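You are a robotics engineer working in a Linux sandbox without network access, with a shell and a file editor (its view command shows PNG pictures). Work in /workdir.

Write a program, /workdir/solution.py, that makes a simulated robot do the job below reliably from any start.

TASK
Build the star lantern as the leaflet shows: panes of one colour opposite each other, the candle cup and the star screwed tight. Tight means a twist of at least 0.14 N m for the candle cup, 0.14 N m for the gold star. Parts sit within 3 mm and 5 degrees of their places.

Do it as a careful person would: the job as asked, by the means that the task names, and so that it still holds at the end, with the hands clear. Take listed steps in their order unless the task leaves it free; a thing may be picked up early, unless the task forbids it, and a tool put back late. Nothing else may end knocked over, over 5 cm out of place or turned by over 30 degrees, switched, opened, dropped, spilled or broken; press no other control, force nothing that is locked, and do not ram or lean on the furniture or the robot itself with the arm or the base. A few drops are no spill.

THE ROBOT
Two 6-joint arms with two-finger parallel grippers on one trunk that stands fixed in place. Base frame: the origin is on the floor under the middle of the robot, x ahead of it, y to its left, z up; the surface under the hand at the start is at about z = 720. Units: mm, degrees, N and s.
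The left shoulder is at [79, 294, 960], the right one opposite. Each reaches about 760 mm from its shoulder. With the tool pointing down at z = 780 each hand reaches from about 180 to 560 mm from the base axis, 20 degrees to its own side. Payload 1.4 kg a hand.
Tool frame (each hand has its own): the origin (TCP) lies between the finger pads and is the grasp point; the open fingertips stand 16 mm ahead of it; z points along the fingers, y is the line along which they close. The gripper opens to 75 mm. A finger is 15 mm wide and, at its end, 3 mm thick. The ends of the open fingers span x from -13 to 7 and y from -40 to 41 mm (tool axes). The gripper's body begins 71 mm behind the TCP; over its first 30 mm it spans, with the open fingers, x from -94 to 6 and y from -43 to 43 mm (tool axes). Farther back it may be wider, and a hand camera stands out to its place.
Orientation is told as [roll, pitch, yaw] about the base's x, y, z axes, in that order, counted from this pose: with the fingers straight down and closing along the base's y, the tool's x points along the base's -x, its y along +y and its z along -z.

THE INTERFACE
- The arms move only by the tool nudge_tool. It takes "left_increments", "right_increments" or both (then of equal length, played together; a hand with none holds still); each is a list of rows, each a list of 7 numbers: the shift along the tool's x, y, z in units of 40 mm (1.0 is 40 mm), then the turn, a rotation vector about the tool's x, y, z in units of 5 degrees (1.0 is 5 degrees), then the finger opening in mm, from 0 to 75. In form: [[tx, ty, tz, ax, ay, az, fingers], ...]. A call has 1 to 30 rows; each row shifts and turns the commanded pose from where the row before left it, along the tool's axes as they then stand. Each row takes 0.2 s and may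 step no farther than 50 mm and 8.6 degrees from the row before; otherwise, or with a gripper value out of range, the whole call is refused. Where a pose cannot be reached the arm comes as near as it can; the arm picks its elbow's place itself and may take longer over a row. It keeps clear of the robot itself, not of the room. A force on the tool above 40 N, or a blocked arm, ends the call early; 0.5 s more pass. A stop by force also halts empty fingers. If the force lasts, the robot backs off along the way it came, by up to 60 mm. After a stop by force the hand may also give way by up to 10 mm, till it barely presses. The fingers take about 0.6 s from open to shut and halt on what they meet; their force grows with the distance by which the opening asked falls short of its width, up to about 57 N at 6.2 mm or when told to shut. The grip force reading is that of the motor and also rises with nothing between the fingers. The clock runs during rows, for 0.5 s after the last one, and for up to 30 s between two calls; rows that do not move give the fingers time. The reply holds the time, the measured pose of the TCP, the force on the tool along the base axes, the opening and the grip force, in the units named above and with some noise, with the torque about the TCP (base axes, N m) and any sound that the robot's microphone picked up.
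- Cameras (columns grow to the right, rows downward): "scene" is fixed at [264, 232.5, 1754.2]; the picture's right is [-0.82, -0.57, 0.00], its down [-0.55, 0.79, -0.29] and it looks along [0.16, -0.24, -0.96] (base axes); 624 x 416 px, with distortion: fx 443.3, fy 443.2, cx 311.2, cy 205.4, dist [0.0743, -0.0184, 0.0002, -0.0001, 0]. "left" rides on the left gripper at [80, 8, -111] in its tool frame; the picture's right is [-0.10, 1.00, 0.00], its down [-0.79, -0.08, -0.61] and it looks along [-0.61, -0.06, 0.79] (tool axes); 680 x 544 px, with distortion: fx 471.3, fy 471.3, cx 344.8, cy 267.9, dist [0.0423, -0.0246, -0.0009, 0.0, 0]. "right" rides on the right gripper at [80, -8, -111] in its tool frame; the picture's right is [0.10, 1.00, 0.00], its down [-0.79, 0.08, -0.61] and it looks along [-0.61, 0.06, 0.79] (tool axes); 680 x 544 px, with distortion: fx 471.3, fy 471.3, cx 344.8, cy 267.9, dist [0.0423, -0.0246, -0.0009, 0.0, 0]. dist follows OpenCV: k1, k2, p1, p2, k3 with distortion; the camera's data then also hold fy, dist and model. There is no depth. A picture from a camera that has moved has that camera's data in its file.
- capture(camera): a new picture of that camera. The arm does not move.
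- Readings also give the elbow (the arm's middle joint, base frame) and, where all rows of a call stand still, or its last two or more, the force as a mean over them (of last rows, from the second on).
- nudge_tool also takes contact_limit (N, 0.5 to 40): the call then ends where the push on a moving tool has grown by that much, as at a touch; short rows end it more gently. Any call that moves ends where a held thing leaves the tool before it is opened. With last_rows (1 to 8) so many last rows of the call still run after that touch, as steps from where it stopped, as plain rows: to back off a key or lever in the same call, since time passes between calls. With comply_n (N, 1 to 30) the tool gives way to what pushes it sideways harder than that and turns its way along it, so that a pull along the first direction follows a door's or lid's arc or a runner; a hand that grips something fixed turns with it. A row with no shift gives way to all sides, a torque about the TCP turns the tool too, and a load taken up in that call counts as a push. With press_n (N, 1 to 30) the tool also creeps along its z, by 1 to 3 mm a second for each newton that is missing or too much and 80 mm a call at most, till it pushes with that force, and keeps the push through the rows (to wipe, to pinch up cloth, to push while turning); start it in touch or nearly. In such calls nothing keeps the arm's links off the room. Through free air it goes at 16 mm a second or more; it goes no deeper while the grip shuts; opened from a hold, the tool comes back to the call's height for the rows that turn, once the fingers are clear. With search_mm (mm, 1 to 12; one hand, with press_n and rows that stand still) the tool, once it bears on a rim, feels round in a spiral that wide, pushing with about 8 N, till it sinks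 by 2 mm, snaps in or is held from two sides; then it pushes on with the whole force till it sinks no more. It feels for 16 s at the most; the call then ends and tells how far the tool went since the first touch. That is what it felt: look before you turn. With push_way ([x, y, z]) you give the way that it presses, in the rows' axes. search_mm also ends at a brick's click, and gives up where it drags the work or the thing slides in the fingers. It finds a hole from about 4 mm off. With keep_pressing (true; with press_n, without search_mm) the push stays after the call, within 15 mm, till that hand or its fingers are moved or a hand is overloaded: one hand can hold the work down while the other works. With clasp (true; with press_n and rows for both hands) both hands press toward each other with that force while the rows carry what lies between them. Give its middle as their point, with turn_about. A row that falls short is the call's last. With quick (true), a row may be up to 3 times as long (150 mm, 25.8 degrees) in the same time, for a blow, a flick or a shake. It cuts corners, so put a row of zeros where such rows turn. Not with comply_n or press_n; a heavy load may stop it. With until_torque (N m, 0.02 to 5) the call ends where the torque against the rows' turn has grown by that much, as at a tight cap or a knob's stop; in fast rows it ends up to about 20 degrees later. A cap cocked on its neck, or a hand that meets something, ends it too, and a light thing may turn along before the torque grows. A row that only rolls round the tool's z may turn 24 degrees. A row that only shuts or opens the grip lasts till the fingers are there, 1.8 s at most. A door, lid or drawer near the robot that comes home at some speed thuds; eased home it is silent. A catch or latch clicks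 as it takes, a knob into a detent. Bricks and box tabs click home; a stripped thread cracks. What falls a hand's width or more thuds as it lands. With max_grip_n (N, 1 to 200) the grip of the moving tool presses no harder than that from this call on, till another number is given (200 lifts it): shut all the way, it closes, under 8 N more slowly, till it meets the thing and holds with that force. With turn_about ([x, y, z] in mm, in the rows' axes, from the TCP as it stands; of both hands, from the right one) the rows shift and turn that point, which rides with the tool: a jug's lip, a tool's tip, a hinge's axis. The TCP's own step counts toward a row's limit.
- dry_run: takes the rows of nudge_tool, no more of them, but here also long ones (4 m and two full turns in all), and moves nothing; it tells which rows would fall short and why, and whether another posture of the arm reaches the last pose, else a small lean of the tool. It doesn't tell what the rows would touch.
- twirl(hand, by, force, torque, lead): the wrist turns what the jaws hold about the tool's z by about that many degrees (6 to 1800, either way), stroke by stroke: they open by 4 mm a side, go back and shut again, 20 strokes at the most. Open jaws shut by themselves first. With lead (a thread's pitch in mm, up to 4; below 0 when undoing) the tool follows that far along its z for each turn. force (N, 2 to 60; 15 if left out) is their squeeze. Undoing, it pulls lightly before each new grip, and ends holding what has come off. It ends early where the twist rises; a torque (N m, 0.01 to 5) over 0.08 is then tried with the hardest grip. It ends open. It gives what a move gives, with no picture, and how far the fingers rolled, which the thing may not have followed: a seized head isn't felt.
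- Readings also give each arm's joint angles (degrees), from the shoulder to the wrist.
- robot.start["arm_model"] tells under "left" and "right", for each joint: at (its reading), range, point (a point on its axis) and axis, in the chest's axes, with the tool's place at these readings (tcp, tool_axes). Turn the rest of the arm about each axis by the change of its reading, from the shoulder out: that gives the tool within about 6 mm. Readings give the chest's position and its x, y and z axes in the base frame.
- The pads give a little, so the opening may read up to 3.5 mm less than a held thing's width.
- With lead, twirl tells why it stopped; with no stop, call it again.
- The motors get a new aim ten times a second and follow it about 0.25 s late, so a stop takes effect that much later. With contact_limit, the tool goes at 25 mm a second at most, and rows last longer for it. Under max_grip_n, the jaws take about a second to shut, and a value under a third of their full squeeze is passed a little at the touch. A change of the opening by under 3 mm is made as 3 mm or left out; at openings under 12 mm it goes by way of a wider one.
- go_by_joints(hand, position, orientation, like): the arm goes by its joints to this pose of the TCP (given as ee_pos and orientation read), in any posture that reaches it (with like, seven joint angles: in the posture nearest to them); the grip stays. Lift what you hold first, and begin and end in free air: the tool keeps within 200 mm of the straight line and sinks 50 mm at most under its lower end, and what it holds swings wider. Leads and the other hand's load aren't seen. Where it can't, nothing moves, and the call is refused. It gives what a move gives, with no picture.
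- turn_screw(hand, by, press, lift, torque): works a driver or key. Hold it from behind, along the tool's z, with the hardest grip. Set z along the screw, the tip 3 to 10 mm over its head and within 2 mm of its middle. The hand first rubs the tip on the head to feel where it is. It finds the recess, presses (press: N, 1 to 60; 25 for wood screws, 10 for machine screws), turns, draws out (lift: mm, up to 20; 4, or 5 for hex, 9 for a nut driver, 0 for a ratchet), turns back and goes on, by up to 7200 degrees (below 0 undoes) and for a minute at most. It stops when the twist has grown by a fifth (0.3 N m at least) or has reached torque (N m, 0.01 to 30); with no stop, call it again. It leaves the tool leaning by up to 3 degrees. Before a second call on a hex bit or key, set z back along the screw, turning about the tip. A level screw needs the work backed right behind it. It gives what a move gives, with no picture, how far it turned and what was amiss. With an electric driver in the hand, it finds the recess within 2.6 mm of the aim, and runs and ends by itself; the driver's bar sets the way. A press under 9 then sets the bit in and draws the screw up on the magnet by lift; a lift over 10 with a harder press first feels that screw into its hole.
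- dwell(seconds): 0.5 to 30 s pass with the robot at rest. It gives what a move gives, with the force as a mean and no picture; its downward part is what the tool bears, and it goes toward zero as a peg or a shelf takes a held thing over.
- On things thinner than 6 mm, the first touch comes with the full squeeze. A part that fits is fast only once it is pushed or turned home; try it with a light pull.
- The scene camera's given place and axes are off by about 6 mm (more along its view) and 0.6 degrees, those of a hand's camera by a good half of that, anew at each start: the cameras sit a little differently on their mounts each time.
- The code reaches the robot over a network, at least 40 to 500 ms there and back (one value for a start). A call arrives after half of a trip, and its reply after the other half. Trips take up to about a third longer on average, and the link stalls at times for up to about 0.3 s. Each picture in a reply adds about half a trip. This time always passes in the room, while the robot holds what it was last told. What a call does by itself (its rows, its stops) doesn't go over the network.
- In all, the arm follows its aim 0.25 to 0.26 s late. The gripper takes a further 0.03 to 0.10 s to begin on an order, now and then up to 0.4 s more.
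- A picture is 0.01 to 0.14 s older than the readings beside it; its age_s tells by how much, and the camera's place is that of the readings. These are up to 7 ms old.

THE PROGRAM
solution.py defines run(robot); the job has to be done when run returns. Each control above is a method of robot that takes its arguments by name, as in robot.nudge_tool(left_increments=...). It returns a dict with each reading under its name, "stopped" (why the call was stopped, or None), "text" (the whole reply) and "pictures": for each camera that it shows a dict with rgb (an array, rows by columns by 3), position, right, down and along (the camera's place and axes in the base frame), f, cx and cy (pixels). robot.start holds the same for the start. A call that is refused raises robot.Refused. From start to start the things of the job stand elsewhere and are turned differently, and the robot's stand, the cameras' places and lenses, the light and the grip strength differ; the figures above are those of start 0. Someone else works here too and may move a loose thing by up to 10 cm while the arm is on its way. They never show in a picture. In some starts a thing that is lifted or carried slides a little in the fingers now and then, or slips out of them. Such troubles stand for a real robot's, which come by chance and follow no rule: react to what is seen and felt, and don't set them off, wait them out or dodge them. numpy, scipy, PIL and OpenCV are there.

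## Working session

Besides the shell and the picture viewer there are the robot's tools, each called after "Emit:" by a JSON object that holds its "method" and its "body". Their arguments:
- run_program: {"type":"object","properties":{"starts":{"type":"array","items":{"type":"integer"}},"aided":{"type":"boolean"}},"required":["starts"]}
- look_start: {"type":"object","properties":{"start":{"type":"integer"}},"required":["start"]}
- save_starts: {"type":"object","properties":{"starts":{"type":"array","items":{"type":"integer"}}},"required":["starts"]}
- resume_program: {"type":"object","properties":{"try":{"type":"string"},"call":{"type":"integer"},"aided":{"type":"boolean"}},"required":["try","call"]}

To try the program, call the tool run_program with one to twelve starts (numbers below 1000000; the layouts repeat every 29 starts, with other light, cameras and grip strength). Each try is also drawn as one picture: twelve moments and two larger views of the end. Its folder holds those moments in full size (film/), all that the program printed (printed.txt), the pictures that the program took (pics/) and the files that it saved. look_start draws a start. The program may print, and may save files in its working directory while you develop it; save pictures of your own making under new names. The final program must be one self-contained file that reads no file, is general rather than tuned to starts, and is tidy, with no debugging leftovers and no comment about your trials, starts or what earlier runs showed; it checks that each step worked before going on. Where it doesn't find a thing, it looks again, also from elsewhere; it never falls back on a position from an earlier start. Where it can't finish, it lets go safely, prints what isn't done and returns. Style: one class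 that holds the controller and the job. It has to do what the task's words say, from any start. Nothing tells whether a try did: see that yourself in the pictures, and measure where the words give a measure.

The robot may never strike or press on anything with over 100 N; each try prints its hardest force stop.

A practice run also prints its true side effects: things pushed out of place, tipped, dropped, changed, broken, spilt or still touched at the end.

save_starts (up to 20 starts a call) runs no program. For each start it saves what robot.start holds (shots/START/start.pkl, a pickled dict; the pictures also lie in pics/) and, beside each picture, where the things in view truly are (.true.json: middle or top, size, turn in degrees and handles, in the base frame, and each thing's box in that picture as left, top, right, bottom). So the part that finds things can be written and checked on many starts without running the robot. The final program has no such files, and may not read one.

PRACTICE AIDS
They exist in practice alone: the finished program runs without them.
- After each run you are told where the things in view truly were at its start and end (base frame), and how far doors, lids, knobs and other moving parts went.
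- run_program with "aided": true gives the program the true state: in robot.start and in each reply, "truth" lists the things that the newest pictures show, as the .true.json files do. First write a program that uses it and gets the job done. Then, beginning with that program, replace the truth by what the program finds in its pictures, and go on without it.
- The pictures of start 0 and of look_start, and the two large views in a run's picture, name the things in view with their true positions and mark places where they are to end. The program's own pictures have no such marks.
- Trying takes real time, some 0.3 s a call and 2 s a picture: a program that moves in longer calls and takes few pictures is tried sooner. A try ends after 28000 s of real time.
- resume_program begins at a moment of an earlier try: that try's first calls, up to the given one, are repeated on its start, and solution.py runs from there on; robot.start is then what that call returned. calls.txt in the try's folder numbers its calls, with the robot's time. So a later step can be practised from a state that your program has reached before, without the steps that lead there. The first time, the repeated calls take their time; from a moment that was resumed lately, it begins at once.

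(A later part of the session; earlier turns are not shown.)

```bash
cd /workdir; cat src/e_choose.py src/e_grip.py
```

```text
    # ---------------------------------------------------------------- choosing grips

    @staticmethod
    def poise(postures):
        """How far postures are from a stretched elbow or a folded wrist. Below a third the joints get unsteady."""
        return np.sin(np.radians(np.minimum(postures[..., 2] + 76.2, 90))) * np.tanh(2.3 * np.cos(np.radians(postures[..., 4])))

    def ease(self, arm, tools, width, rises, bodies, steady=0.2):
        """How well the arm can take some tool poses, come and go with open fingers, and rise with shut ones."""
        stages = [tools @ pose(-back * Z) for back in (20, STAND_OFF, 0)] + [lifted(tools, rise) for rise in rises]
        postures = self.reach(arm, np.array(stages))
        leeway, poise = self.leeway(postures).min(0), np.nan_to_num(self.poise(postures[2:-1]).min(0))
        room = np.where((leeway > 1) & (poise > steady), 8.0, 0)
        caution = [1 if body.shape.cloud is None else 0.5 for body in bodies for _ in body.shape.solids] + [1]
        for number, stage in enumerate(postures):
            fine = room > 1
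            if fine.any():
                gaps = self.gaps(arm, stage[fine], bodies, width + SPARE * (number < 3))
                room[fine] = np.minimum(room[fine], 1 + ((gaps - 1) * caution).min(1))
        merit = np.sqrt(room.clip(0) / 8) + 0.5 * np.sqrt(leeway.clip(0, 20) / 20) + 4 * poise.clip(0, 0.45) - 1.3
        return np.where(room > 1, merit, -np.inf)

    def rate_grips(self, arm, parts, places, rises, wanted=slice(None), turns=None, steady=0.2):
        """For each grip, how well it suits one of some parts in one or more places, and which alike turn it needs."""
        way, bodies = HANDLING[parts[0].kind], self.obstacles(arm, parts * (len(parts) == 1), partner=False)
        turns = way.turns if turns is None else turns
        turned = places[..., None, :, :] @ turns
        scores = np.full((*turned.shape[:-2], len(way.grips)), -np.inf)
        scores[..., wanted] = self.ease(arm, turned[..., None, :, :] @ way.grips[wanted], way.width, rises, bodies, steady)
        scores[turned[..., 2, 2] < -0.9] = -np.inf
        return scores.max(-2), turns[scores.argmax(-2)]

    @staticmethod
    def approaches(part):
        """The ways onto a seat: where the part meets the lantern and where it is let go, in the seat's frame, and a cost.

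        A pane that cannot be held all the way slides the rest. One that cannot be held upright is set in leaning.
        """
        mouth = pose(HANDLING[part.kind].entry * Z)
        ways = [(mouth, np.eye(4), 0)]
        if part.kind == 'pane':
            ways += [(mouth, pose(height * Z), height / 80) for height in (8, 16, 24, 32, 45, 65, 90)]
            ways += [(mouth @ spun(lean, X),) * 2 + (2 + abs(lean) / 4,) for lean in (*range(8, 37, 4), -8, -12, -16)]
        return ways

    def ways_to_fit(self, parts, seat, takes):
        """For each arm, how well each grip suits the seat, by the best approach that one of the takes allows, if any."""
        part, best = parts[0], (-np.inf,)
        way, turns = HANDLING[part.kind], np.array(all_round(12)) if part.kind == 'star' else None
        for (steady, risk), (mouth, berth, cost) in itertools.product(
                ((0.33, 0), (0.2, 12)) if part.kind == 'pane' else [(0.2, 0)], self.approaches(part)):
            if best[0] < 4.2 - cost - risk:
                depth = mouth[2, 3] - berth[2, 3]
                rises = [*np.arange(0, depth + 1, 40), depth + way.gap, depth + way.hover]
                fits = [self.rate_grips(arm, parts, seat @ berth, rises, turns=turns, steady=steady) for arm in self.arms]
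                direct = max((take.scores + fits[take.side][0] + way.merits).max() for take in takes)
                score = max(direct, max(scores.max() for scores, _ in fits) - 99) - cost - risk
                best = max(best, (score, mouth, berth, fits), key=lambda entry: entry[0])
        if best[0] == -np.inf:
            raise Setback(f'the seat of the {part.kind} is out of reach')
        return best[1:]

    def ways_to_take(self, parts):
        """For each part and arm, how well each grip suits. A part that is in a hand has only the grip nearest to its own."""
        way, takes = HANDLING[parts[0].kind], []
        for side, arm in enumerate(self.arms):
            if arm.held:
                apart = inverse(way.turns[:, None] @ way.grips) - arm.grasp
                apart = np.linalg.norm(apart[..., :3, :3], axis=(2, 3)) + np.linalg.norm(apart[..., :3, 3], axis=2) / 100
                return [Record(side=side, part=arm.held, turns=way.turns[apart.argmin(0)],
                               scores=np.where(apart.min(0) == apart.min(), 2.0, -np.inf))]
        for side, part in itertools.product((0, 1), parts):
            scores, turns = self.rate_grips(self.arms[side], [part], part.pose, [self.lift_for(part)])
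            outer = np.linalg.norm((part.pose - self.base.pose)[:2, 3]) / 250 - 1 if part.kind == 'post' else 0
            takes.append(Record(side=side, part=part, scores=scores + outer, turns=turns))
        return takes

    def pair_up(self, takes, puts):
        """The best grip that serves both for taking a part and for putting it somewhere."""
        totals = [take.scores + puts[take.side][0] + HANDLING[take.part.kind].merits for take in takes]
        totals = totals + self.unrest * self.random.normal(size=np.shape(totals))
        number, index = np.unravel_index(np.argmax(totals), np.shape(totals))
        take = takes[number]
        return Record(score=totals[number][index], arm=self.arms[take.side], part=take.part, taken=take.turns[index],
                      grip=HANDLING[take.part.kind].grips[index], turn=puts[take.side][1][index])

    def free_places(self, parts, count):
        """Random batches of poses on the board in which one of some parts may be set down well clear of other things."""
        bodies = [Record(shape=shape(solids=[solid for solid in body.shape.solids if solid[:, 2].max() > 0]), pose=body.pose)
                  for body in self.resting_things(parts * (len(parts) == 1))]
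        stances = np.array(self.ways_to_rest(parts[0], self.board.pose[:3, 3], 15, safe=True))
        cloud, found = np.concatenate([*parts[0].shape.solids, parts[0].shape.cloud[::4]]), np.zeros((0, 4, 4))
        for _ in range(3000):
            places = self.random.choice(stances, 40)
            places[:, :2, 3] += self.random.uniform((-205, -380), (100, 380), (40, 2))
            points = cloud @ places[:, :3, :3].transpose(0, 2, 1) + places[:, None, :3, 3]
            x, y, z = np.moveaxis(placed(inverse(self.board.pose), points), -1, 0)
            within = (((x > -209) & (x < 118) | (z > 8)) & (np.abs(y) < 412) & (x < 130)).all(1)
            points[..., 2] = self.board.pose[2, 3] + 4
            found = np.r_[found, places[within & (self.room(points, np.zeros(len(cloud)), bodies).min(1) > 14)]]
            while len(found) >= count:
                yield found[:count]
                found = found[count:]

    def free_sockets(self, part):
        """The poses in which a part may be stuck into an empty socket of its rack."""
        rack = RACKS.get(part.kind, Record(sockets=[]))
        return [self.board.pose @ socket @ turn for socket in rack.sockets for turn in all_round(rack.turns) if not any(
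            np.linalg.norm((body.pose - self.board.pose @ socket)[:2, 3]) < 20 for body in self.resting_things())]

    def detour(self, parts, takes, fits):
        """Plans to put a part somewhere where it can be gripped anew, in a way that suits its seat."""
        way, best = HANDLING[parts[0].kind], (-np.inf, None)
        wanted = [np.isfinite([fits[side][0]] + [take.scores for take in takes if take.side == side]).any(0) for side in (0, 1)]

        def rated(places):
            return [self.rate_grips(arm, parts, places, [way.lift], mask) for arm, mask in zip(self.arms, wanted)]

        def better(places, cost):
            puts = rated(places)
            there = np.max([puts[take.side][0] + take.scores + way.merits for take in takes], (0, 2))
            onward = np.max([put[0] + fit[0] + way.merits for put, fit in zip(puts, fits)], (0, 2))
            scores = np.minimum(there, np.where(onward > -np.inf, onward, there - 9)) - cost
            return max(best, (scores.max(), places[scores.argmax()]), key=lambda entry: entry[0])

        if not any(np.isfinite(take.scores).any() for take in takes):
            raise Setback(f'no grip reaches the {parts[0].kind}')
        sockets, batch = self.free_sockets(parts[0]), 6000 // (len(way.turns) * np.sum(wanted)) + 1
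        best = better(np.array(sockets), 1) if sockets else best
        for count, places in enumerate(itertools.islice(self.free_places(parts, batch), 80 * bool(way.stances))):
            best = better(places, 0)
            if best[0] > 3.1 - count / 40:
                break
        if best[0] == -np.inf:
            raise Setback(f'there is no place to grip the {parts[0].kind} anew')
        plan = self.pair_up(takes, rated(best[1]))
        plan.score, plan.place = best[0], best[1] @ plan.turn
        return plan

    def plan(self, parts, seat):
        """Chooses a part, an arm and a grip: for the seat or, failing that, for a place where it can be gripped anew."""
        takes = self.ways_to_take(parts)
        mouth, berth, fits = self.ways_to_fit(parts, seat, takes)
        plan = self.pair_up(takes, fits)
        plan.mouth, plan.berth, plan.place = mouth @ plan.turn, berth @ plan.turn, None
        return plan if plan.score > -np.inf else self.detour(parts, takes, fits)

    def plan_ahead(self, part):
        """Plans to move a part now if it will be hard to get at beside the finished lantern. Gives None otherwise."""
        takes, present = self.ways_to_take([part]), self.things
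        future = [Record(shape=SHAPES[kind], pose=self.base.pose @ spun(90 * turn) @ SEATS[kind])
                  for kind, count in (('post', 4), ('pane', 4), ('frame', 1), ('roof', 1)) for turn in range(count)]
        try:
            self.things = [self.board, self.base, *future]
            later = self.ways_to_take([part])
            fits = self.ways_to_fit([part], self.base.pose @ SEATS[part.kind], later)[2]
            if self.pair_up(later, fits).score > 2.4:
                return None
            self.things = present + future
            return self.detour([part], takes, fits)
        except Setback:
            return None
        finally:
            self.things = present

    # ---------------------------------------------------------------- taking hold

    def measure(self, views, part, loose=()):
        """Finds a part near its guessed pose in each view by itself, then fits it to all of them at once."""
        free, matches, best = [part, *loose], [], (0, part.pose)
        marks = free + [body for body in self.resting_things(free) if body.firm]
        shift, turn = np.sqrt([part.spread.diagonal()[:3].max(), part.spread.diagonal()[3:5].max()])
        for view in views:
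            part.pose = part.guess
            distance = np.linalg.norm(view.pose[:3, 3] - placed(part.pose, part.shape.middle * Z))
            radius = 4 + 2.5 * min(shift + turn, 14) * view.focal[0] / distance
            found = self.match(view, [part], part, self.draws(part, 10), radius, self.known([part])) > 0.5
            best = max(best, (part.score * min(part.marks, 100), part.pose), key=lambda entry: entry[0])
            matches += [self.matched(view, body, own, 1) for body, own in zip(marks, self.outlines(view, marks, self.known(marks)))
                        if len(own[0]) and (found if body is part else view.fair)]
        part.pose = best[1]
        for width in (12, 4):
            self.solve(matches, [*views, *free], width)
        self.fit(views, marks, [*views, *free], self.known(marks), (2, 1.4, 1, 0.8))
        if part.kind == 'post' and part.score > 0.6:
            self.face_grooves(views, part)

    def face_grooves(self, views, post):
        """Turns a post's model about its axis, so that its grooves lie where the views show dark lines."""
        grid, votes = np.array([[(-9.9, y, z) for z in range(22, 136, 6)] for y in (-7, -5, -1.2, 0, 1.2, 5, 7)]), np.zeros(4)
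        for view, turn in itertools.product(views, range(4)):
            face = post.pose @ spun(90 * turn)
            points = placed(face, grid)
            sight = points[3, 9] - view.pose[:3, 3]
            shown = self.visible(view, points.reshape(-1, 3), self.known()).reshape(7, -1).all(0)
            if shown.sum() > 4 and view.focal[0] * (sight @ face[:3, 0]) / (sight @ sight) > 0.7:
                pixels = self.project(view, points[:, shown]).astype(np.float32)
                light = np.log(cv2.remap(view.image, pixels, None, cv2.INTER_LINEAR).sum(2) + 20)
                darkness = np.median(np.minimum(light[:2].mean(0), light[5:].mean(0)) - light[2:5].min(0))
                votes[turn] += np.clip(darkness - 0.25, -0.25, 0.5)
        post.pose = post.pose @ spun(90 * (votes + np.roll(votes, 1) + (0.15, 0, 0, 0)).argmax())

    def confirm(self, view, part):
        """Fits a part at rest anew, close to where it was or else a little farther off. Tells whether it is there."""
        before, upright = part.pose, part.pose[2, 2] > 0.9
        doubt = {'post': spread(0.5, (0.5, 0.5, 1.5)), 'pane': spread((1.5, 1, 0.4), (1, 0.4, 1)), 'star': spread(2.5, 3.5)}
        doubt = doubt.get(part.kind if upright or part.kind == 'star' else None, spread((3, 3, 0.4), (0.3, 0.3, 3)))
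        for part.spread, least in ((doubt, 0.55), (9 * doubt, 0.55), (spread(5, 8), 0.64)):
            part.guess = before
            self.measure([view], part)
            part.firm = part.score > least and part.marks > 25
            if part.firm:
                return True
        part.pose = before
        return False

    def aim(self, arm, tool, point, slack, tries=10):
        """Brings the tool to a nearby pose, with a point that rides on it within some slack."""
        goal = self.reach(arm, tool)
        if np.isnan(goal).any():
            raise Setback('out of reach')
        self.anchor(arm)
        if (np.abs(goal - arm.joints) > 1.2).any():
            self.slide(arm, tool)
        return self.trim(arm, goal, point, slack, tries)

    def open_wide(self, arm):
        """Opens an empty hand fully if there is room, which clears its camera's view."""
        if not arm.held and arm.opening < 75 and self.clearance(arm, arm.joints[None], self.obstacles(arm), 75)[0] > 4:
            self.fingers(arm, 75)

    def come_up(self, arm, tool, width):
        """Takes the open hand to where it stands off from a grip."""
        goal = self.reach(arm, tool @ pose(-STAND_OFF * Z))
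        if np.isfinite(goal).all() and self.clearance(arm, goal[None], self.obstacles(arm, partner=False), arm.opening)[0] < 10:
            self.fingers(arm, width + SPARE)
        self.travel(arm, goal)
        self.open_wide(arm)

    def take(self, arm, part, grip):
        """Grips a part, after a look at it from close by, and lifts it."""
        way, expected = HANDLING[part.kind], part.pose
        self.park(self.other(arm))
        self.come_up(arm, part.pose @ grip, way.width)
        view = self.look(arm, [part])
        shown = len(self.outlines(view, [part], self.known([part]))[0][0]) > 40
        if shown and not self.confirm(view, part):
            raise Setback(f'the {part.kind} is not where it was')
        if np.abs(difference(part.pose @ grip, expected @ grip)).max() > 9:
            raise Setback(f'the {part.kind} has shifted')
        tool = self.tool(arm) @ arm.mount @ inverse(view.pose) @ part.pose @ grip
        self.fingers(arm, way.width + SPARE)
        self.slide(arm, lifted(tool, 1.5))
        self.aim(arm, tool, tool[:3, 3], np.diag([0.5, 0.8, 0.6, 0.6, 0.5, 0.6]) @ self.in_axes(tool))
        off = difference(np.eye(4), inverse(self.tool(arm)) @ tool)
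        if np.abs(off).max() < 5:
            self.fingers(arm, 0, 60)
        part.origin = part.pose
        arm.held, arm.grasp = part, inverse(grip @ moved(np.eye(4), off * (1, 0, 1, 0, 1, 0)))
        if not -4.5 < arm.width - way.width < 3:
            self.let_go(arm)
            part.firm = False
            raise Setback(f'the grip on the {part.kind} has missed')
        arm.grasp_doubt, arm.stop = spread((1.5, 0.5, 1.5), (0.7, 2, 0.7)), None
        self.slide(arm, lifted(self.tool(arm), self.lift_for(part)))
        self.see_grasp(arm)

    def on_lantern(self, part):
        return np.abs(placed(inverse(self.base.pose), placed(part.pose, part.shape.middle * Z))[:2]).max() < 65

    def lift_for(self, part):
        """How far a part has to rise to come clear. A pane between the posts has to rise above them."""
        between = part.kind == 'pane' and self.on_lantern(part)
        return max(HANDLING[part.kind].lift, between * (self.base.pose[2, 3] + 166 - part.pose[2, 3]))

    def check_hold(self, arm):
        """Raises a setback if the hand has lost its part."""
        part, stop, arm.stop = arm.held, arm.stop, None
        if part and (arm.width < HANDLING[part.kind].width - 6 or 'held thing left' in str(stop)):
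            arm.held, part.pose, part.firm = None, part.origin, False
            self.fingers(arm, HANDLING[part.kind].width + SPARE)
            raise Setback(f'the {part.kind} has slipped out of the hand')

    def set_down(self, arm, place):
        """Sets the held part down on the board, or sticks it into its rack."""
        part, way = arm.held, HANDLING[arm.held.kind]
        if part.kind in RACKS and place[2, 2] > 0.9:
            self.claim(arm, place[None])
            self.enter(arm, lifted(place, RACKS[part.kind].depth), None)
        else:
            self.travel(arm, self.reach(arm, lifted(place, way.lift) @ inverse(arm.grasp)))
            self.look(arm)
            self.see_grasp(arm)
            tool = lifted(place, 5) @ inverse(arm.grasp)
            self.slide(arm, lifted(tool, 1))
            self.aim(arm, tool, tool[:3, 3], np.diag([0.2, 0.2, 0.4, 0.7, 0.7, 0.3]))
        self.slide(arm, lifted(place, -3) @ inverse(arm.grasp), 0.25)
        self.let_go(arm)
        part.pose, arm.soon = place, []
        self.confirm(self.look(arm, [part]), part)

    @staticmethod
    def in_axes(frame):
        return np.kron(np.eye(2), frame[:3, :3].T)

    def see_grasp(self, arm):
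        """Finds how the held part sits between the fingers, in the hand's own picture."""
        view, part = self.snap(arm.name), arm.held
        view.pose = self.tool(arm) @ arm.mount
        self.screen(arm, view)
        part.guess, part.spread = part.pose, self.held_spread(arm, 0)
        self.match(view, [part], part, self.draws(part, 12), 20, keep=4)
        if part.score > 0.45 and part.marks > 20:
            arm.grasp = inverse(self.tool(arm)) @ part.pose
        self.carry_along(arm)
        return view

    def held_spread(self, arm, share=1.0):
        """How doubtful the held part's pose is: by its seat in the fingers, and by the arm's errors."""
        tool, foot = self.tool(arm), arm.held.pose[:3, 3]
        lever = np.eye(6)
        lever[:3, 3:] = np.radians(np.cross(np.eye(3), foot - tool[:3, 3])).T
        lever = lever @ self.in_axes(tool).T
        return lever @ arm.grasp_doubt @ lever.T + share * self.tool_doubt(arm, foot)

    def let_go(self, arm):
        """Opens the fingers and draws them away from the part."""
        part, arm.held, arm.bias = arm.held, None, np.zeros(6)
        self.relax(arm)
        self.fingers(arm, HANDLING[part.kind].width + SPARE)
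        self.play(arm, [arm.aimed] * 2)
        self.slide(arm, self.tool(arm) @ pose(-STAND_OFF * Z))
        self.open_wide(arm)
```

```bash
cd /workdir; cat src/b_arm.py src/b_kin.py src/b_plan.py
```

```text
    # ---------------------------------------------------------------- where the arms truly are

    def loads(self, arm, joints):
        """The hand's weight on each joint, scaled to about one."""
        frames = self.links(arm, joints)
        middle = frames[4] @ (-35, 0, -110, 1)
        levers = [np.cross(frames[n, ..., :3, axis], (middle - frames[n, ..., 3])[..., :3])[..., 2] / -scale
                  for n, axis, scale in ((0, 1, 450), (1, 1, 300), (2, 1, 120), (3, 0, 70), (3, 2, 12))]
        return np.stack([0 * levers[0]] + levers, -1)

    def skew(self, arm, joints):
        """By how much the joints truly stand off their readings, as far as the pictures have shown."""
        load = self.loads(arm, joints)
        _, offset, sag, play, free = arm.errors.reshape(5, 6)
        return offset + sag * load + play * np.tanh(5 * load) + free

    @staticmethod
    def stand(arm):
        return moved(pose(arm.foot), arm.errors[:6]) @ pose(-arm.foot)

    def true_links(self, arm, joints=None):
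        joints = arm.joints if joints is None else joints
        return self.stand(arm) @ self.links(arm, joints + self.skew(arm, joints))

    def tool(self, arm, joints=None):
        return self.true_links(arm, joints)[-1]

    def reach(self, arm, tools):
        """The joint readings at which the true tool has these poses; NaN where it cannot."""
        true = self.backward(arm, inverse(self.stand(arm)) @ tools)
        joints, near = true.copy(), ((true > LOWEST - 8) & (true < HIGHEST + 8)).all(-1)
        joints[near] -= self.skew(arm, true[near] - self.skew(arm, true[near]))
        return np.where(((joints > LOWEST) & (joints < HIGHEST)).all(-1, keepdims=True), joints, np.nan)

    def error_map(self, arm, point):
        """How each of the arm's errors shifts and turns a point that rides on the tool."""
        jacobian, load = self.jacobian(arm, arm.joints, point), self.loads(arm, arm.joints)
        stand = np.eye(6)
        stand[:3, 3:] = np.radians(np.cross(np.eye(3), point - arm.foot)).T
        return np.c_[stand, jacobian, jacobian * load, jacobian * np.tanh(5 * load), jacobian]

    def learn(self, arm, view):
        """Takes a hand camera's fitted pose into the estimate of its arm's errors."""
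        gain = arm.doubt @ self.error_map(arm, view.guess[:3, 3]).T @ np.linalg.inv(view.spread)
        arm.errors = arm.errors + gain @ difference(view.pose, view.guess)
        kept = np.linalg.inv(np.linalg.inv(view.spread) + np.linalg.inv(9 * view.doubt))
        arm.doubt = arm.doubt - gain @ (view.spread - kept) @ gain.T
        self.carry_along(arm)

    def carry_along(self, arm):
        if arm.held:
            arm.held.pose = self.tool(arm) @ arm.grasp

    def read(self, reply):
        """Takes over the readings of a reply. The tool's pose refines the coarser joint readings.

        A link trails its motor by its backlash, but a brisk step throws it ahead.
        """
        self.reply = reply
        for arm in self.arms:
            read = np.array(reply[arm.name + '_joint angles'])[[0, 1, 3, 4, 5, 6]]
            joints = (read - (0, 0, 90, 90, 90, 0)) * (-arm.side, 1, 1, 1, arm.side, arm.side)
            axes = Rotation.from_euler('xyz', reply[arm.name + '_orientation'], degrees=True).as_matrix() @ DOWN
            tool, scale = pose(reply[arm.name + '_ee_pos'], axes), np.array([3, 3, 3, 1, 1, 1.0])
            jacobian = self.jacobian(arm, joints, tool[:3, 3]) / scale[:, None]
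            miss = difference(tool, self.forward(arm, joints)) / scale
            joints = joints + np.linalg.solve(jacobian.T @ jacobian + np.eye(6), jacobian.T @ miss)
            step, arm.motors = joints - arm.motors, joints
            joints = np.where(np.abs(step) > THROW, joints + np.sign(step) * BACKLASH,
                              np.clip(arm.joints, joints - BACKLASH, joints + BACKLASH))
            fade = np.r_[np.ones(24), np.exp(-np.abs(joints - arm.joints) / 8)]
            arm.errors = arm.errors * fade
            arm.doubt = arm.doubt * np.outer(fade, fade) + np.diag((1 - fade ** 2) * ARM_DOUBT ** 2)
            arm.joints, arm.width = joints, reply[arm.name + '_gripper_width']
            self.carry_along(arm)

    # ---------------------------------------------------------------- moving against joint friction

    def band(self, arm, joints):
        """How far each joint's aim has to lie off the middle of its friction band to keep it moving."""
        return arm.wear * (FRICTION + LOAD_FRICTION * np.abs(self.loads(arm, joints)))

    def resting(self, arm, joints):
        """The aim that keeps joints in the middle of their friction band, under the weight of the hand and its part."""
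        aim = joints - SAG * self.loads(arm, joints) - arm.bias
        if arm.held:
            middle = placed(self.forward(arm, joints) @ arm.grasp, arm.held.shape.middle * Z)
            aim = aim + self.lean(arm, joints, HANDLING[arm.held.kind].weight * Z, middle)
        return aim

    def anchor(self, arm):
        """Gives the arm an absolute aim where it stands, as the sum of many steps does not stay true."""
        for rise in (0, 2):
            arm.aimed = np.clip(self.resting(arm, arm.joints) - (0, rise, 0, 0, 0, 0), LOWEST, HIGHEST)
            tool = self.forward(arm, arm.aimed)
            angles = Rotation.from_matrix(tool[:3, :3] @ DOWN).as_euler('xyz', degrees=True)
            try:
                self.read(self.robot.go_by_joints(hand=arm.name, position=tool[:3, 3].tolist(), orientation=angles.tolist()))
                arm.adrift = False
                return
            except self.robot.Refused:
                continue
        arm.aimed, arm.adrift = arm.joints, True

    def play(self, arm, aims, **options):
        """Sends joint aims, one a row. Tells whether they all ran."""
        rows = []
        for aim in aims:
            for count in range(1, 9):
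                tools = self.forward(arm, np.linspace(arm.aimed, aim, count + 1))
                steps = np.array([difference(step, np.eye(4)) for step in inverse(tools[:-1]) @ tools[1:]])
                if (np.linalg.norm(steps.reshape(-1, 2, 3), axis=2) < (49, 8.4)).all():
                    break
            rows += [[*(step[:3] / 40).tolist(), *(step[3:] / 5).tolist(), float(arm.opening)] for step in steps]
            arm.aimed = aim
        for chunk in np.array_split(rows, -(-len(rows) // 30)):
            self.read(self.robot.nudge_tool(**{arm.name + '_increments': chunk.tolist()}, max_grip_n=arm.squeeze, **options))
            if self.reply['stopped']:
                arm.stop = self.reply['stopped']
                self.anchor(arm)
                return False
        return True

    def lean(self, arm, joints, force, point):
        """How far the aims must lie beyond the joints for a point on the tool to bear on something with a force."""
        return np.degrees(self.jacobian(arm, joints, point)[:3].T @ force) / STIFFNESS

    def follow(self, arm, path, speed=1.0, learn=True, push=None, **options):
        """Runs along a joint path, with each joint's aim ahead of it by its friction, or keeping up a push."""
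        path = np.array(path)
        tools, turns = self.forward(arm, path), np.diff(path, axis=0)
        lengths = np.maximum(np.linalg.norm(np.diff(tools[:, :3, 3], axis=0), axis=1) / 28, np.abs(turns).max(1) / 5)
        marks = np.r_[0, np.cumsum(lengths + 1e-6)]
        share = np.linspace(0, 1, int(1.4 * marks[-1] / speed) + 3)
        share = marks[-1] * share ** 2 * (3 - 2 * share)
        postures = np.array([np.interp(share, marks, column) for column in path.T]).T
        ways, steps = np.zeros(6), np.diff(postures, axis=0)
        aims = []
        for posture, step in zip(postures[1:], steps):
            ways = np.where(np.abs(step) > 0.15 / len(steps), np.sign(step), ways)
            lean = self.lean(arm, posture, *push) if push else 0
            aims.append(self.resting(arm, posture) + ways * self.band(arm, posture) + lean)
        done = self.play(arm, aims + [aims[-1], aims[-1] if push else self.resting(arm, path[-1])], **options)
        if done and learn:
            short = (path[-1] - arm.joints) * ways * (np.abs(steps[-3:].sum(0)) > 0.4) / self.band(arm, path[-1])
            arm.wear = np.clip(arm.wear + np.clip(0.15 * short, -0.05, 0.05), 0.6, 1.6)
        return done

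    def trim(self, arm, goal, point, weights, tries=10):
        """Taps single joints with short pulses until the weighted miss of a point on the tool is below one."""
        choices = np.array(list(itertools.product((0, 1), repeat=6)), float)[1:]
        jacobian = weights @ self.jacobian(arm, goal, point)
        effect, band = (jacobian ** 2).sum(0), self.band(arm, goal)
        for attempt in range(tries):
            miss = jacobian @ (goal - arm.joints)
            if miss @ miss < 1 + 0.2 * max(attempt - 3, 0):
                return True
            used = jacobian * choices[:, None]
            normal = used.transpose(0, 2, 1) @ used + np.diag(0.1 * effect + 1e-3)
            steps = np.linalg.solve(normal, (miss @ used)[..., None])[..., 0]
            scatter = choices * band * 0.1 + 0.3 * np.abs(steps)
            step = steps[(((miss - steps @ jacobian.T) ** 2).sum(1) + scatter ** 2 @ effect).argmin()]
            ways, before = np.sign(step), arm.joints
            side = (ways > 0).astype(int), np.arange(6)
            pulse = self.resting(arm, before) + ways * arm.kick[side] * band + 1.2 * step
            if not self.play(arm, [pulse, pulse, self.resting(arm, before + step)]):
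                return False
            gone = (arm.joints - before) * ways
            change = 0.5 * (np.abs(step) - gone) / band + 0.07 * (gone < 0.04)
            arm.kick[side] += np.abs(ways) * np.clip(change, -0.25, 0.25)
            arm.kick = np.clip(arm.kick, 0.5, 2.2)
            strayed = (gone <= 0) & (np.abs(arm.joints - before) > 0.25)
            arm.bias = np.clip(arm.bias + strayed * np.sign(arm.joints - before) * 0.5 * band, -2 * band, 2 * band)
        return np.linalg.norm(jacobian @ (goal - arm.joints)) < 1

    def relax(self, arm):
        """Lets the arm rest where it stands, without pushing."""
        self.play(arm, [self.resting(arm, arm.joints)] * 2)

    def fingers(self, arm, opening, squeeze=None):
        """Sets the opening, or shuts the fingers with a given force."""
        arm.opening, arm.squeeze = min(opening, 75), squeeze or arm.squeeze
        self.play(arm, [arm.aimed] * (3 if opening == 0 else 1))

    # ---------------------------------------------------------------- kinematics
    # Joint angles are counted alike for both arms: azimuth, three pitches, wrist yaw and wrist roll.

    @staticmethod
    def links(arm, joints):
        """The frames at shoulder, elbow, wrist pitch, wrist centre and tool, for any number of postures."""
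        angles = np.radians(joints)
        frames, here = [], pose(arm.foot)
        for angle, (a, b), offset in zip(np.moveaxis(angles, -1, 0), HINGES, LINKS):
            step = np.tile(np.eye(4), np.shape(angle) + (1, 1))
            step[..., a, a] = step[..., b, b] = np.cos(angle)
            step[..., b, a], step[..., a, b], step[..., :3, 3] = np.sin(angle), -np.sin(angle), offset
            here = here @ step
            frames.append(here)
        return np.array(frames[1:5] + [here @ FLANGE])

    def forward(self, arm, joints):
        return self.links(arm, joints)[-1]

    @staticmethod
    def backward(arm, tools):
        """The joint angles of tool poses; NaN where they are out of reach."""
        wrist = tools @ inverse(FLANGE)
        x, y, z = np.moveaxis(wrist[..., :3, 3] - arm.foot, -1, 0)
        azimuth = np.arctan2(y, x)
        cos, sin = np.cos(azimuth)[..., None], np.sin(azimuth)[..., None]
        out, side = cos * wrist[..., 0, :3] + sin * wrist[..., 1, :3], cos * wrist[..., 1, :3] - sin * wrist[..., 0, :3]
        pitch = np.arctan2(out[..., 2], wrist[..., 2, 2])
        out, up = np.hypot(x, y) - LINKS[1][0] - LINKS[4][2] * np.sin(pitch), z - LINKS[4][2] * np.cos(pitch)
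        upper, fore = LINKS[2][2], np.linalg.norm(LINKS[3])
        bend = (out ** 2 + up ** 2 - upper ** 2 - fore ** 2) / (2 * upper * fore)
        bend = np.arccos(np.where(np.abs(bend) < 1, bend, np.nan))
        shoulder = np.arctan2(out, up) - np.arctan2(fore * np.sin(bend), upper + fore * np.cos(bend))
        elbow = bend - np.arctan2(LINKS[3][0], LINKS[3][2])
        wrist_pitch = (pitch - shoulder - elbow + 1.5 * np.pi) % (2 * np.pi) - 1.5 * np.pi
        return np.degrees(np.stack([azimuth, shoulder, elbow, wrist_pitch, -np.arcsin(np.clip(side[..., 2], -1, 1)),
                                    np.arctan2(side[..., 0], side[..., 1])], -1))

    def jacobian(self, arm, joints, point):
        """How a point that rides on the tool shifts and turns per degree of each joint."""
        shoulder, elbow, pitch, centre, tool = self.links(arm, joints)
        axes = np.array([Z, shoulder[:3, 1], elbow[:3, 1], pitch[:3, 1], centre[:3, 0], centre[:3, 2]])
        origins = np.array([arm.foot, shoulder[:3, 3], elbow[:3, 3], pitch[:3, 3], centre[:3, 3], centre[:3, 3]])
        return np.c_[np.radians(np.cross(axes, point - origins)), axes].T

    # ---------------------------------------------------------------- keeping clear

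    def arm_bodies(self, arm, blur, joints=None, opening=None):
        frames = self.true_links(arm, joints)
        half = (arm.width if opening is None else opening) / 2
        return ([Record(shape=form, pose=frames[n], blur=blur) for n, form in LINK_SHAPES.items()]
                + [Record(shape=form, pose=frames[4] @ pose(sign * half * Y), blur=blur / 2)
                   for sign, form in FINGERS.items()])

    def other(self, arm):
        return self.arms[arm is self.arms[0]]

    def obstacles(self, arm, ignore=(), partner=True):
        """The solids that an arm has to avoid."""
        surroundings = [Record(shape=SURROUNDINGS, pose=self.board.pose)]
        return self.known([arm.held, *ignore]) + surroundings + (self.arm_bodies(self.other(arm), 12) if partner else [])

    @staticmethod
    def room(points, radii, bodies):
        """For each row of balls, the least distance to each of the bodies' solids, up to 30."""
        planes, boxes = solids_of(bodies)
        grown = np.concatenate([np.full(len(body.shape.boxes), getattr(body, 'blur', 0)) for body in bodies])[:, None]
        low, high = (boxes.min(1) - grown).astype(np.float32), (boxes.max(1) + grown).astype(np.float32)
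        near = np.flatnonzero((low < points.max((0, 1)) + 70).all(1) & (high > points.min((0, 1)) - 70).all(1))
        rough = points.astype(np.float32)[..., None]
        apart = sum(np.maximum(np.maximum(low[near, n] - rough[:, :, n], rough[:, :, n] - high[near, n]), 0) ** 2
                    for n in range(3))
        row, ball, solid = np.nonzero(apart < ((radii + 30) ** 2)[:, None])
        boxed, solid = np.sqrt(apart[row, ball, solid]), near[solid]
        beyond = (np.einsum('nkd,nd->nk', planes[solid, :, :3], points[row, ball]) - planes[solid, :, 3]).max(1, initial=-99)
        least = np.full((len(points), len(planes)), 30.0)
        np.minimum.at(least, (row, solid), np.where(boxed > 0, np.maximum(beyond, boxed), beyond) - radii[ball])
        return least

    def gaps(self, arm, postures, bodies, opening=None, load=None):
        """How far the arm, with its load (points in the tool's frame), stays from each solid and from the trunk."""
        finger = FINGER_BALLS + (0, (arm.width if opening is None else opening) / 2, 0, 0)
        groups = [*LINK_BALLS.items(), (4, finger), (4, finger * (1, -1, 1, 1))]
        if load is not None:
            groups.append((4, np.c_[load, np.zeros(len(load))]))
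        radii, least = np.concatenate([balls[:, 3] for _, balls in groups]), []
        for chunk in np.array_split(postures, len(postures) // 40 + 1):
            frames = self.true_links(arm, chunk)
            points = np.concatenate([balls[:, :3] @ frames[n, :, :3, :3].transpose(0, 2, 1) + frames[n, :, None, :3, 3]
                                     for n, balls in groups], 1)
            trunk = (np.hypot(points[..., 0], np.maximum(np.abs(points[..., 1]) - 330, 0)) - radii - 150
                     + np.maximum(points[..., 2] - radii - 1020, 0))
            least.append(np.c_[self.room(points, radii, bodies), trunk.min(1)])
        return np.concatenate(least)

    def clearance(self, arm, postures, bodies, opening=None, load=None):
        return self.gaps(arm, postures, bodies, opening, load).min(1)

    @staticmethod
    def load_of(arm):
        return placed(arm.grasp, arm.held.shape.cloud) if arm.held else None

    def route(self, arm, goal, margin=16):
        """A joint path to a posture that keeps clear of everything, or None."""
        bodies, load = self.obstacles(arm), self.load_of(arm)
        ends = np.array([arm.joints, goal])
        at_ends, weights = self.gaps(arm, ends, bodies, load=load), np.array([9, 9, 7, 4, 3, 2])
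        if at_ends[1].min() < -2:
            return None
        at_ends = np.minimum(at_ends, at_ends.min(1, keepdims=True).clip(7))

        def free(postures):
            away = np.linalg.norm((postures[:, None] - ends) * weights, axis=2)
            needed = np.minimum(margin, (at_ends - 1.5 + 0.15 * away[..., None]).min(1))
            needed[:, -1] = at_ends[:, -1].min() - 4
            fine = (self.gaps(arm, postures, bodies, load=load) >= needed).all(1)
            if arm.held:
                fine &= self.over_table(self.tool(arm, postures)[:, :3, 3]) | (away.min(1) < 80)
            return fine

        nodes, known, upward = ends, {}, np.array([0, -1, 0.25, 0.6, 0, 0])
        risen = self.reach(arm, np.concatenate([lifted(self.tool(arm, ends), height) for height in (20, 45, 90, 150, 220)]))
        for scatter in (0, 0.15, 0.5, 1, 1, 1.5, 2):
            if scatter:
                first, second = (self.random.choice(nodes[:20], 30) for _ in range(2))
                extra = first + self.random.random((30, 1)) * (second - first) + self.random.uniform(0, 20, (30, 1)) * upward
                extra = extra + scatter * self.random.normal(0, (8, 6, 10, 12, 12, 12), (30, 6))
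            else:
                extra = np.concatenate([ends + rise * upward for rise in (7, 14, 22, 32)] + [risen[self.leeway(risen) > 0]])
            extra = np.clip(extra, LOWEST, HIGHEST)
            nodes = np.r_[nodes, extra[free(extra)]]
            costs = np.linalg.norm((nodes[:, None] - nodes) * weights, axis=2) + 40
            for _ in range(70):
                for pair, fine in known.items():
                    costs[pair] = costs[pair[::-1]] = costs[pair] * fine
                before, chain = dijkstra(costs, indices=1, return_predecessors=True)[1], [0]
                while before[chain[-1]] >= 0:
                    chain.append(before[chain[-1]])
                if len(chain) == 1:
                    break
                for a, b in zip(chain, chain[1:]):
                    if (a, b) not in known:
                        known[a, b] = free(np.linspace(nodes[a], nodes[b], int(costs[a, b] / 18) + 1)).all()
                    if not known[a, b]:
                        break
                else:
                    return nodes[chain]
        return None

    def over_table(self, points):
        local = placed(inverse(self.board.pose), points)
        return (local[..., 0] > -262) & (np.abs(local[..., 1]) < 470)

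    def travel(self, arm, goal, path=None):
        """Takes the arm to a posture through free air. If the other arm is in the way, that one gives way."""
        other = self.other(arm)
        if np.isnan(goal).any():
            raise Setback(f'a goal of the {arm.name} arm is out of reach')
        if self.clearance(arm, goal[None], self.arm_bodies(other, 12), load=self.load_of(arm))[0] < 15:
            self.travel(other, other.home)
        for _ in range(3):
            self.anchor(arm)
            path = self.route(arm, goal) if path is None else path
            if path is None and not other.held and np.abs(other.joints - other.home).max() > 5:
                self.travel(other, other.home)
                path = self.route(arm, goal)
            for margin in (7, 7, 3):
                path = self.route(arm, goal, margin) if path is None else path
            if path is None:
                raise Setback(f'no free way for the {arm.name} arm')
            done = self.follow(arm, np.concatenate([np.linspace(a, b, 8) for a, b in zip(path, path[1:])]))
            self.check_hold(arm)
            if done and not arm.adrift and np.abs(arm.joints - goal).max() < 3:
                return
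            path = None
        raise Setback(f'the {arm.name} arm does not get to its goal')

    @staticmethod
    def leeway(postures):
        """How many degrees the joints have to their limits; negative out of reach."""
        return np.nan_to_num(np.minimum(postures - LOWEST, HIGHEST - postures).min(-1), nan=-1)

    def straight(self, arm, start, end, count=8):
        """The postures along a straight move of the tool; NaN where it leaves the reach."""
        change = difference(end, start)
        return self.reach(arm, np.array([moved(start, share * change) for share in np.linspace(0, 1, count)]))

    def slide(self, arm, goal, speed=0.4, push=None):
        """Moves the tool straight to a pose, as far as it can reach."""
        path = self.straight(arm, self.tool(arm), goal, 12)
        path = [arm.joints, *path[1:][np.isfinite(path[1:]).all(1)]]
        done = len(path) > 1 and self.follow(arm, path, speed, False, push)
        self.check_hold(arm)
        return done
```

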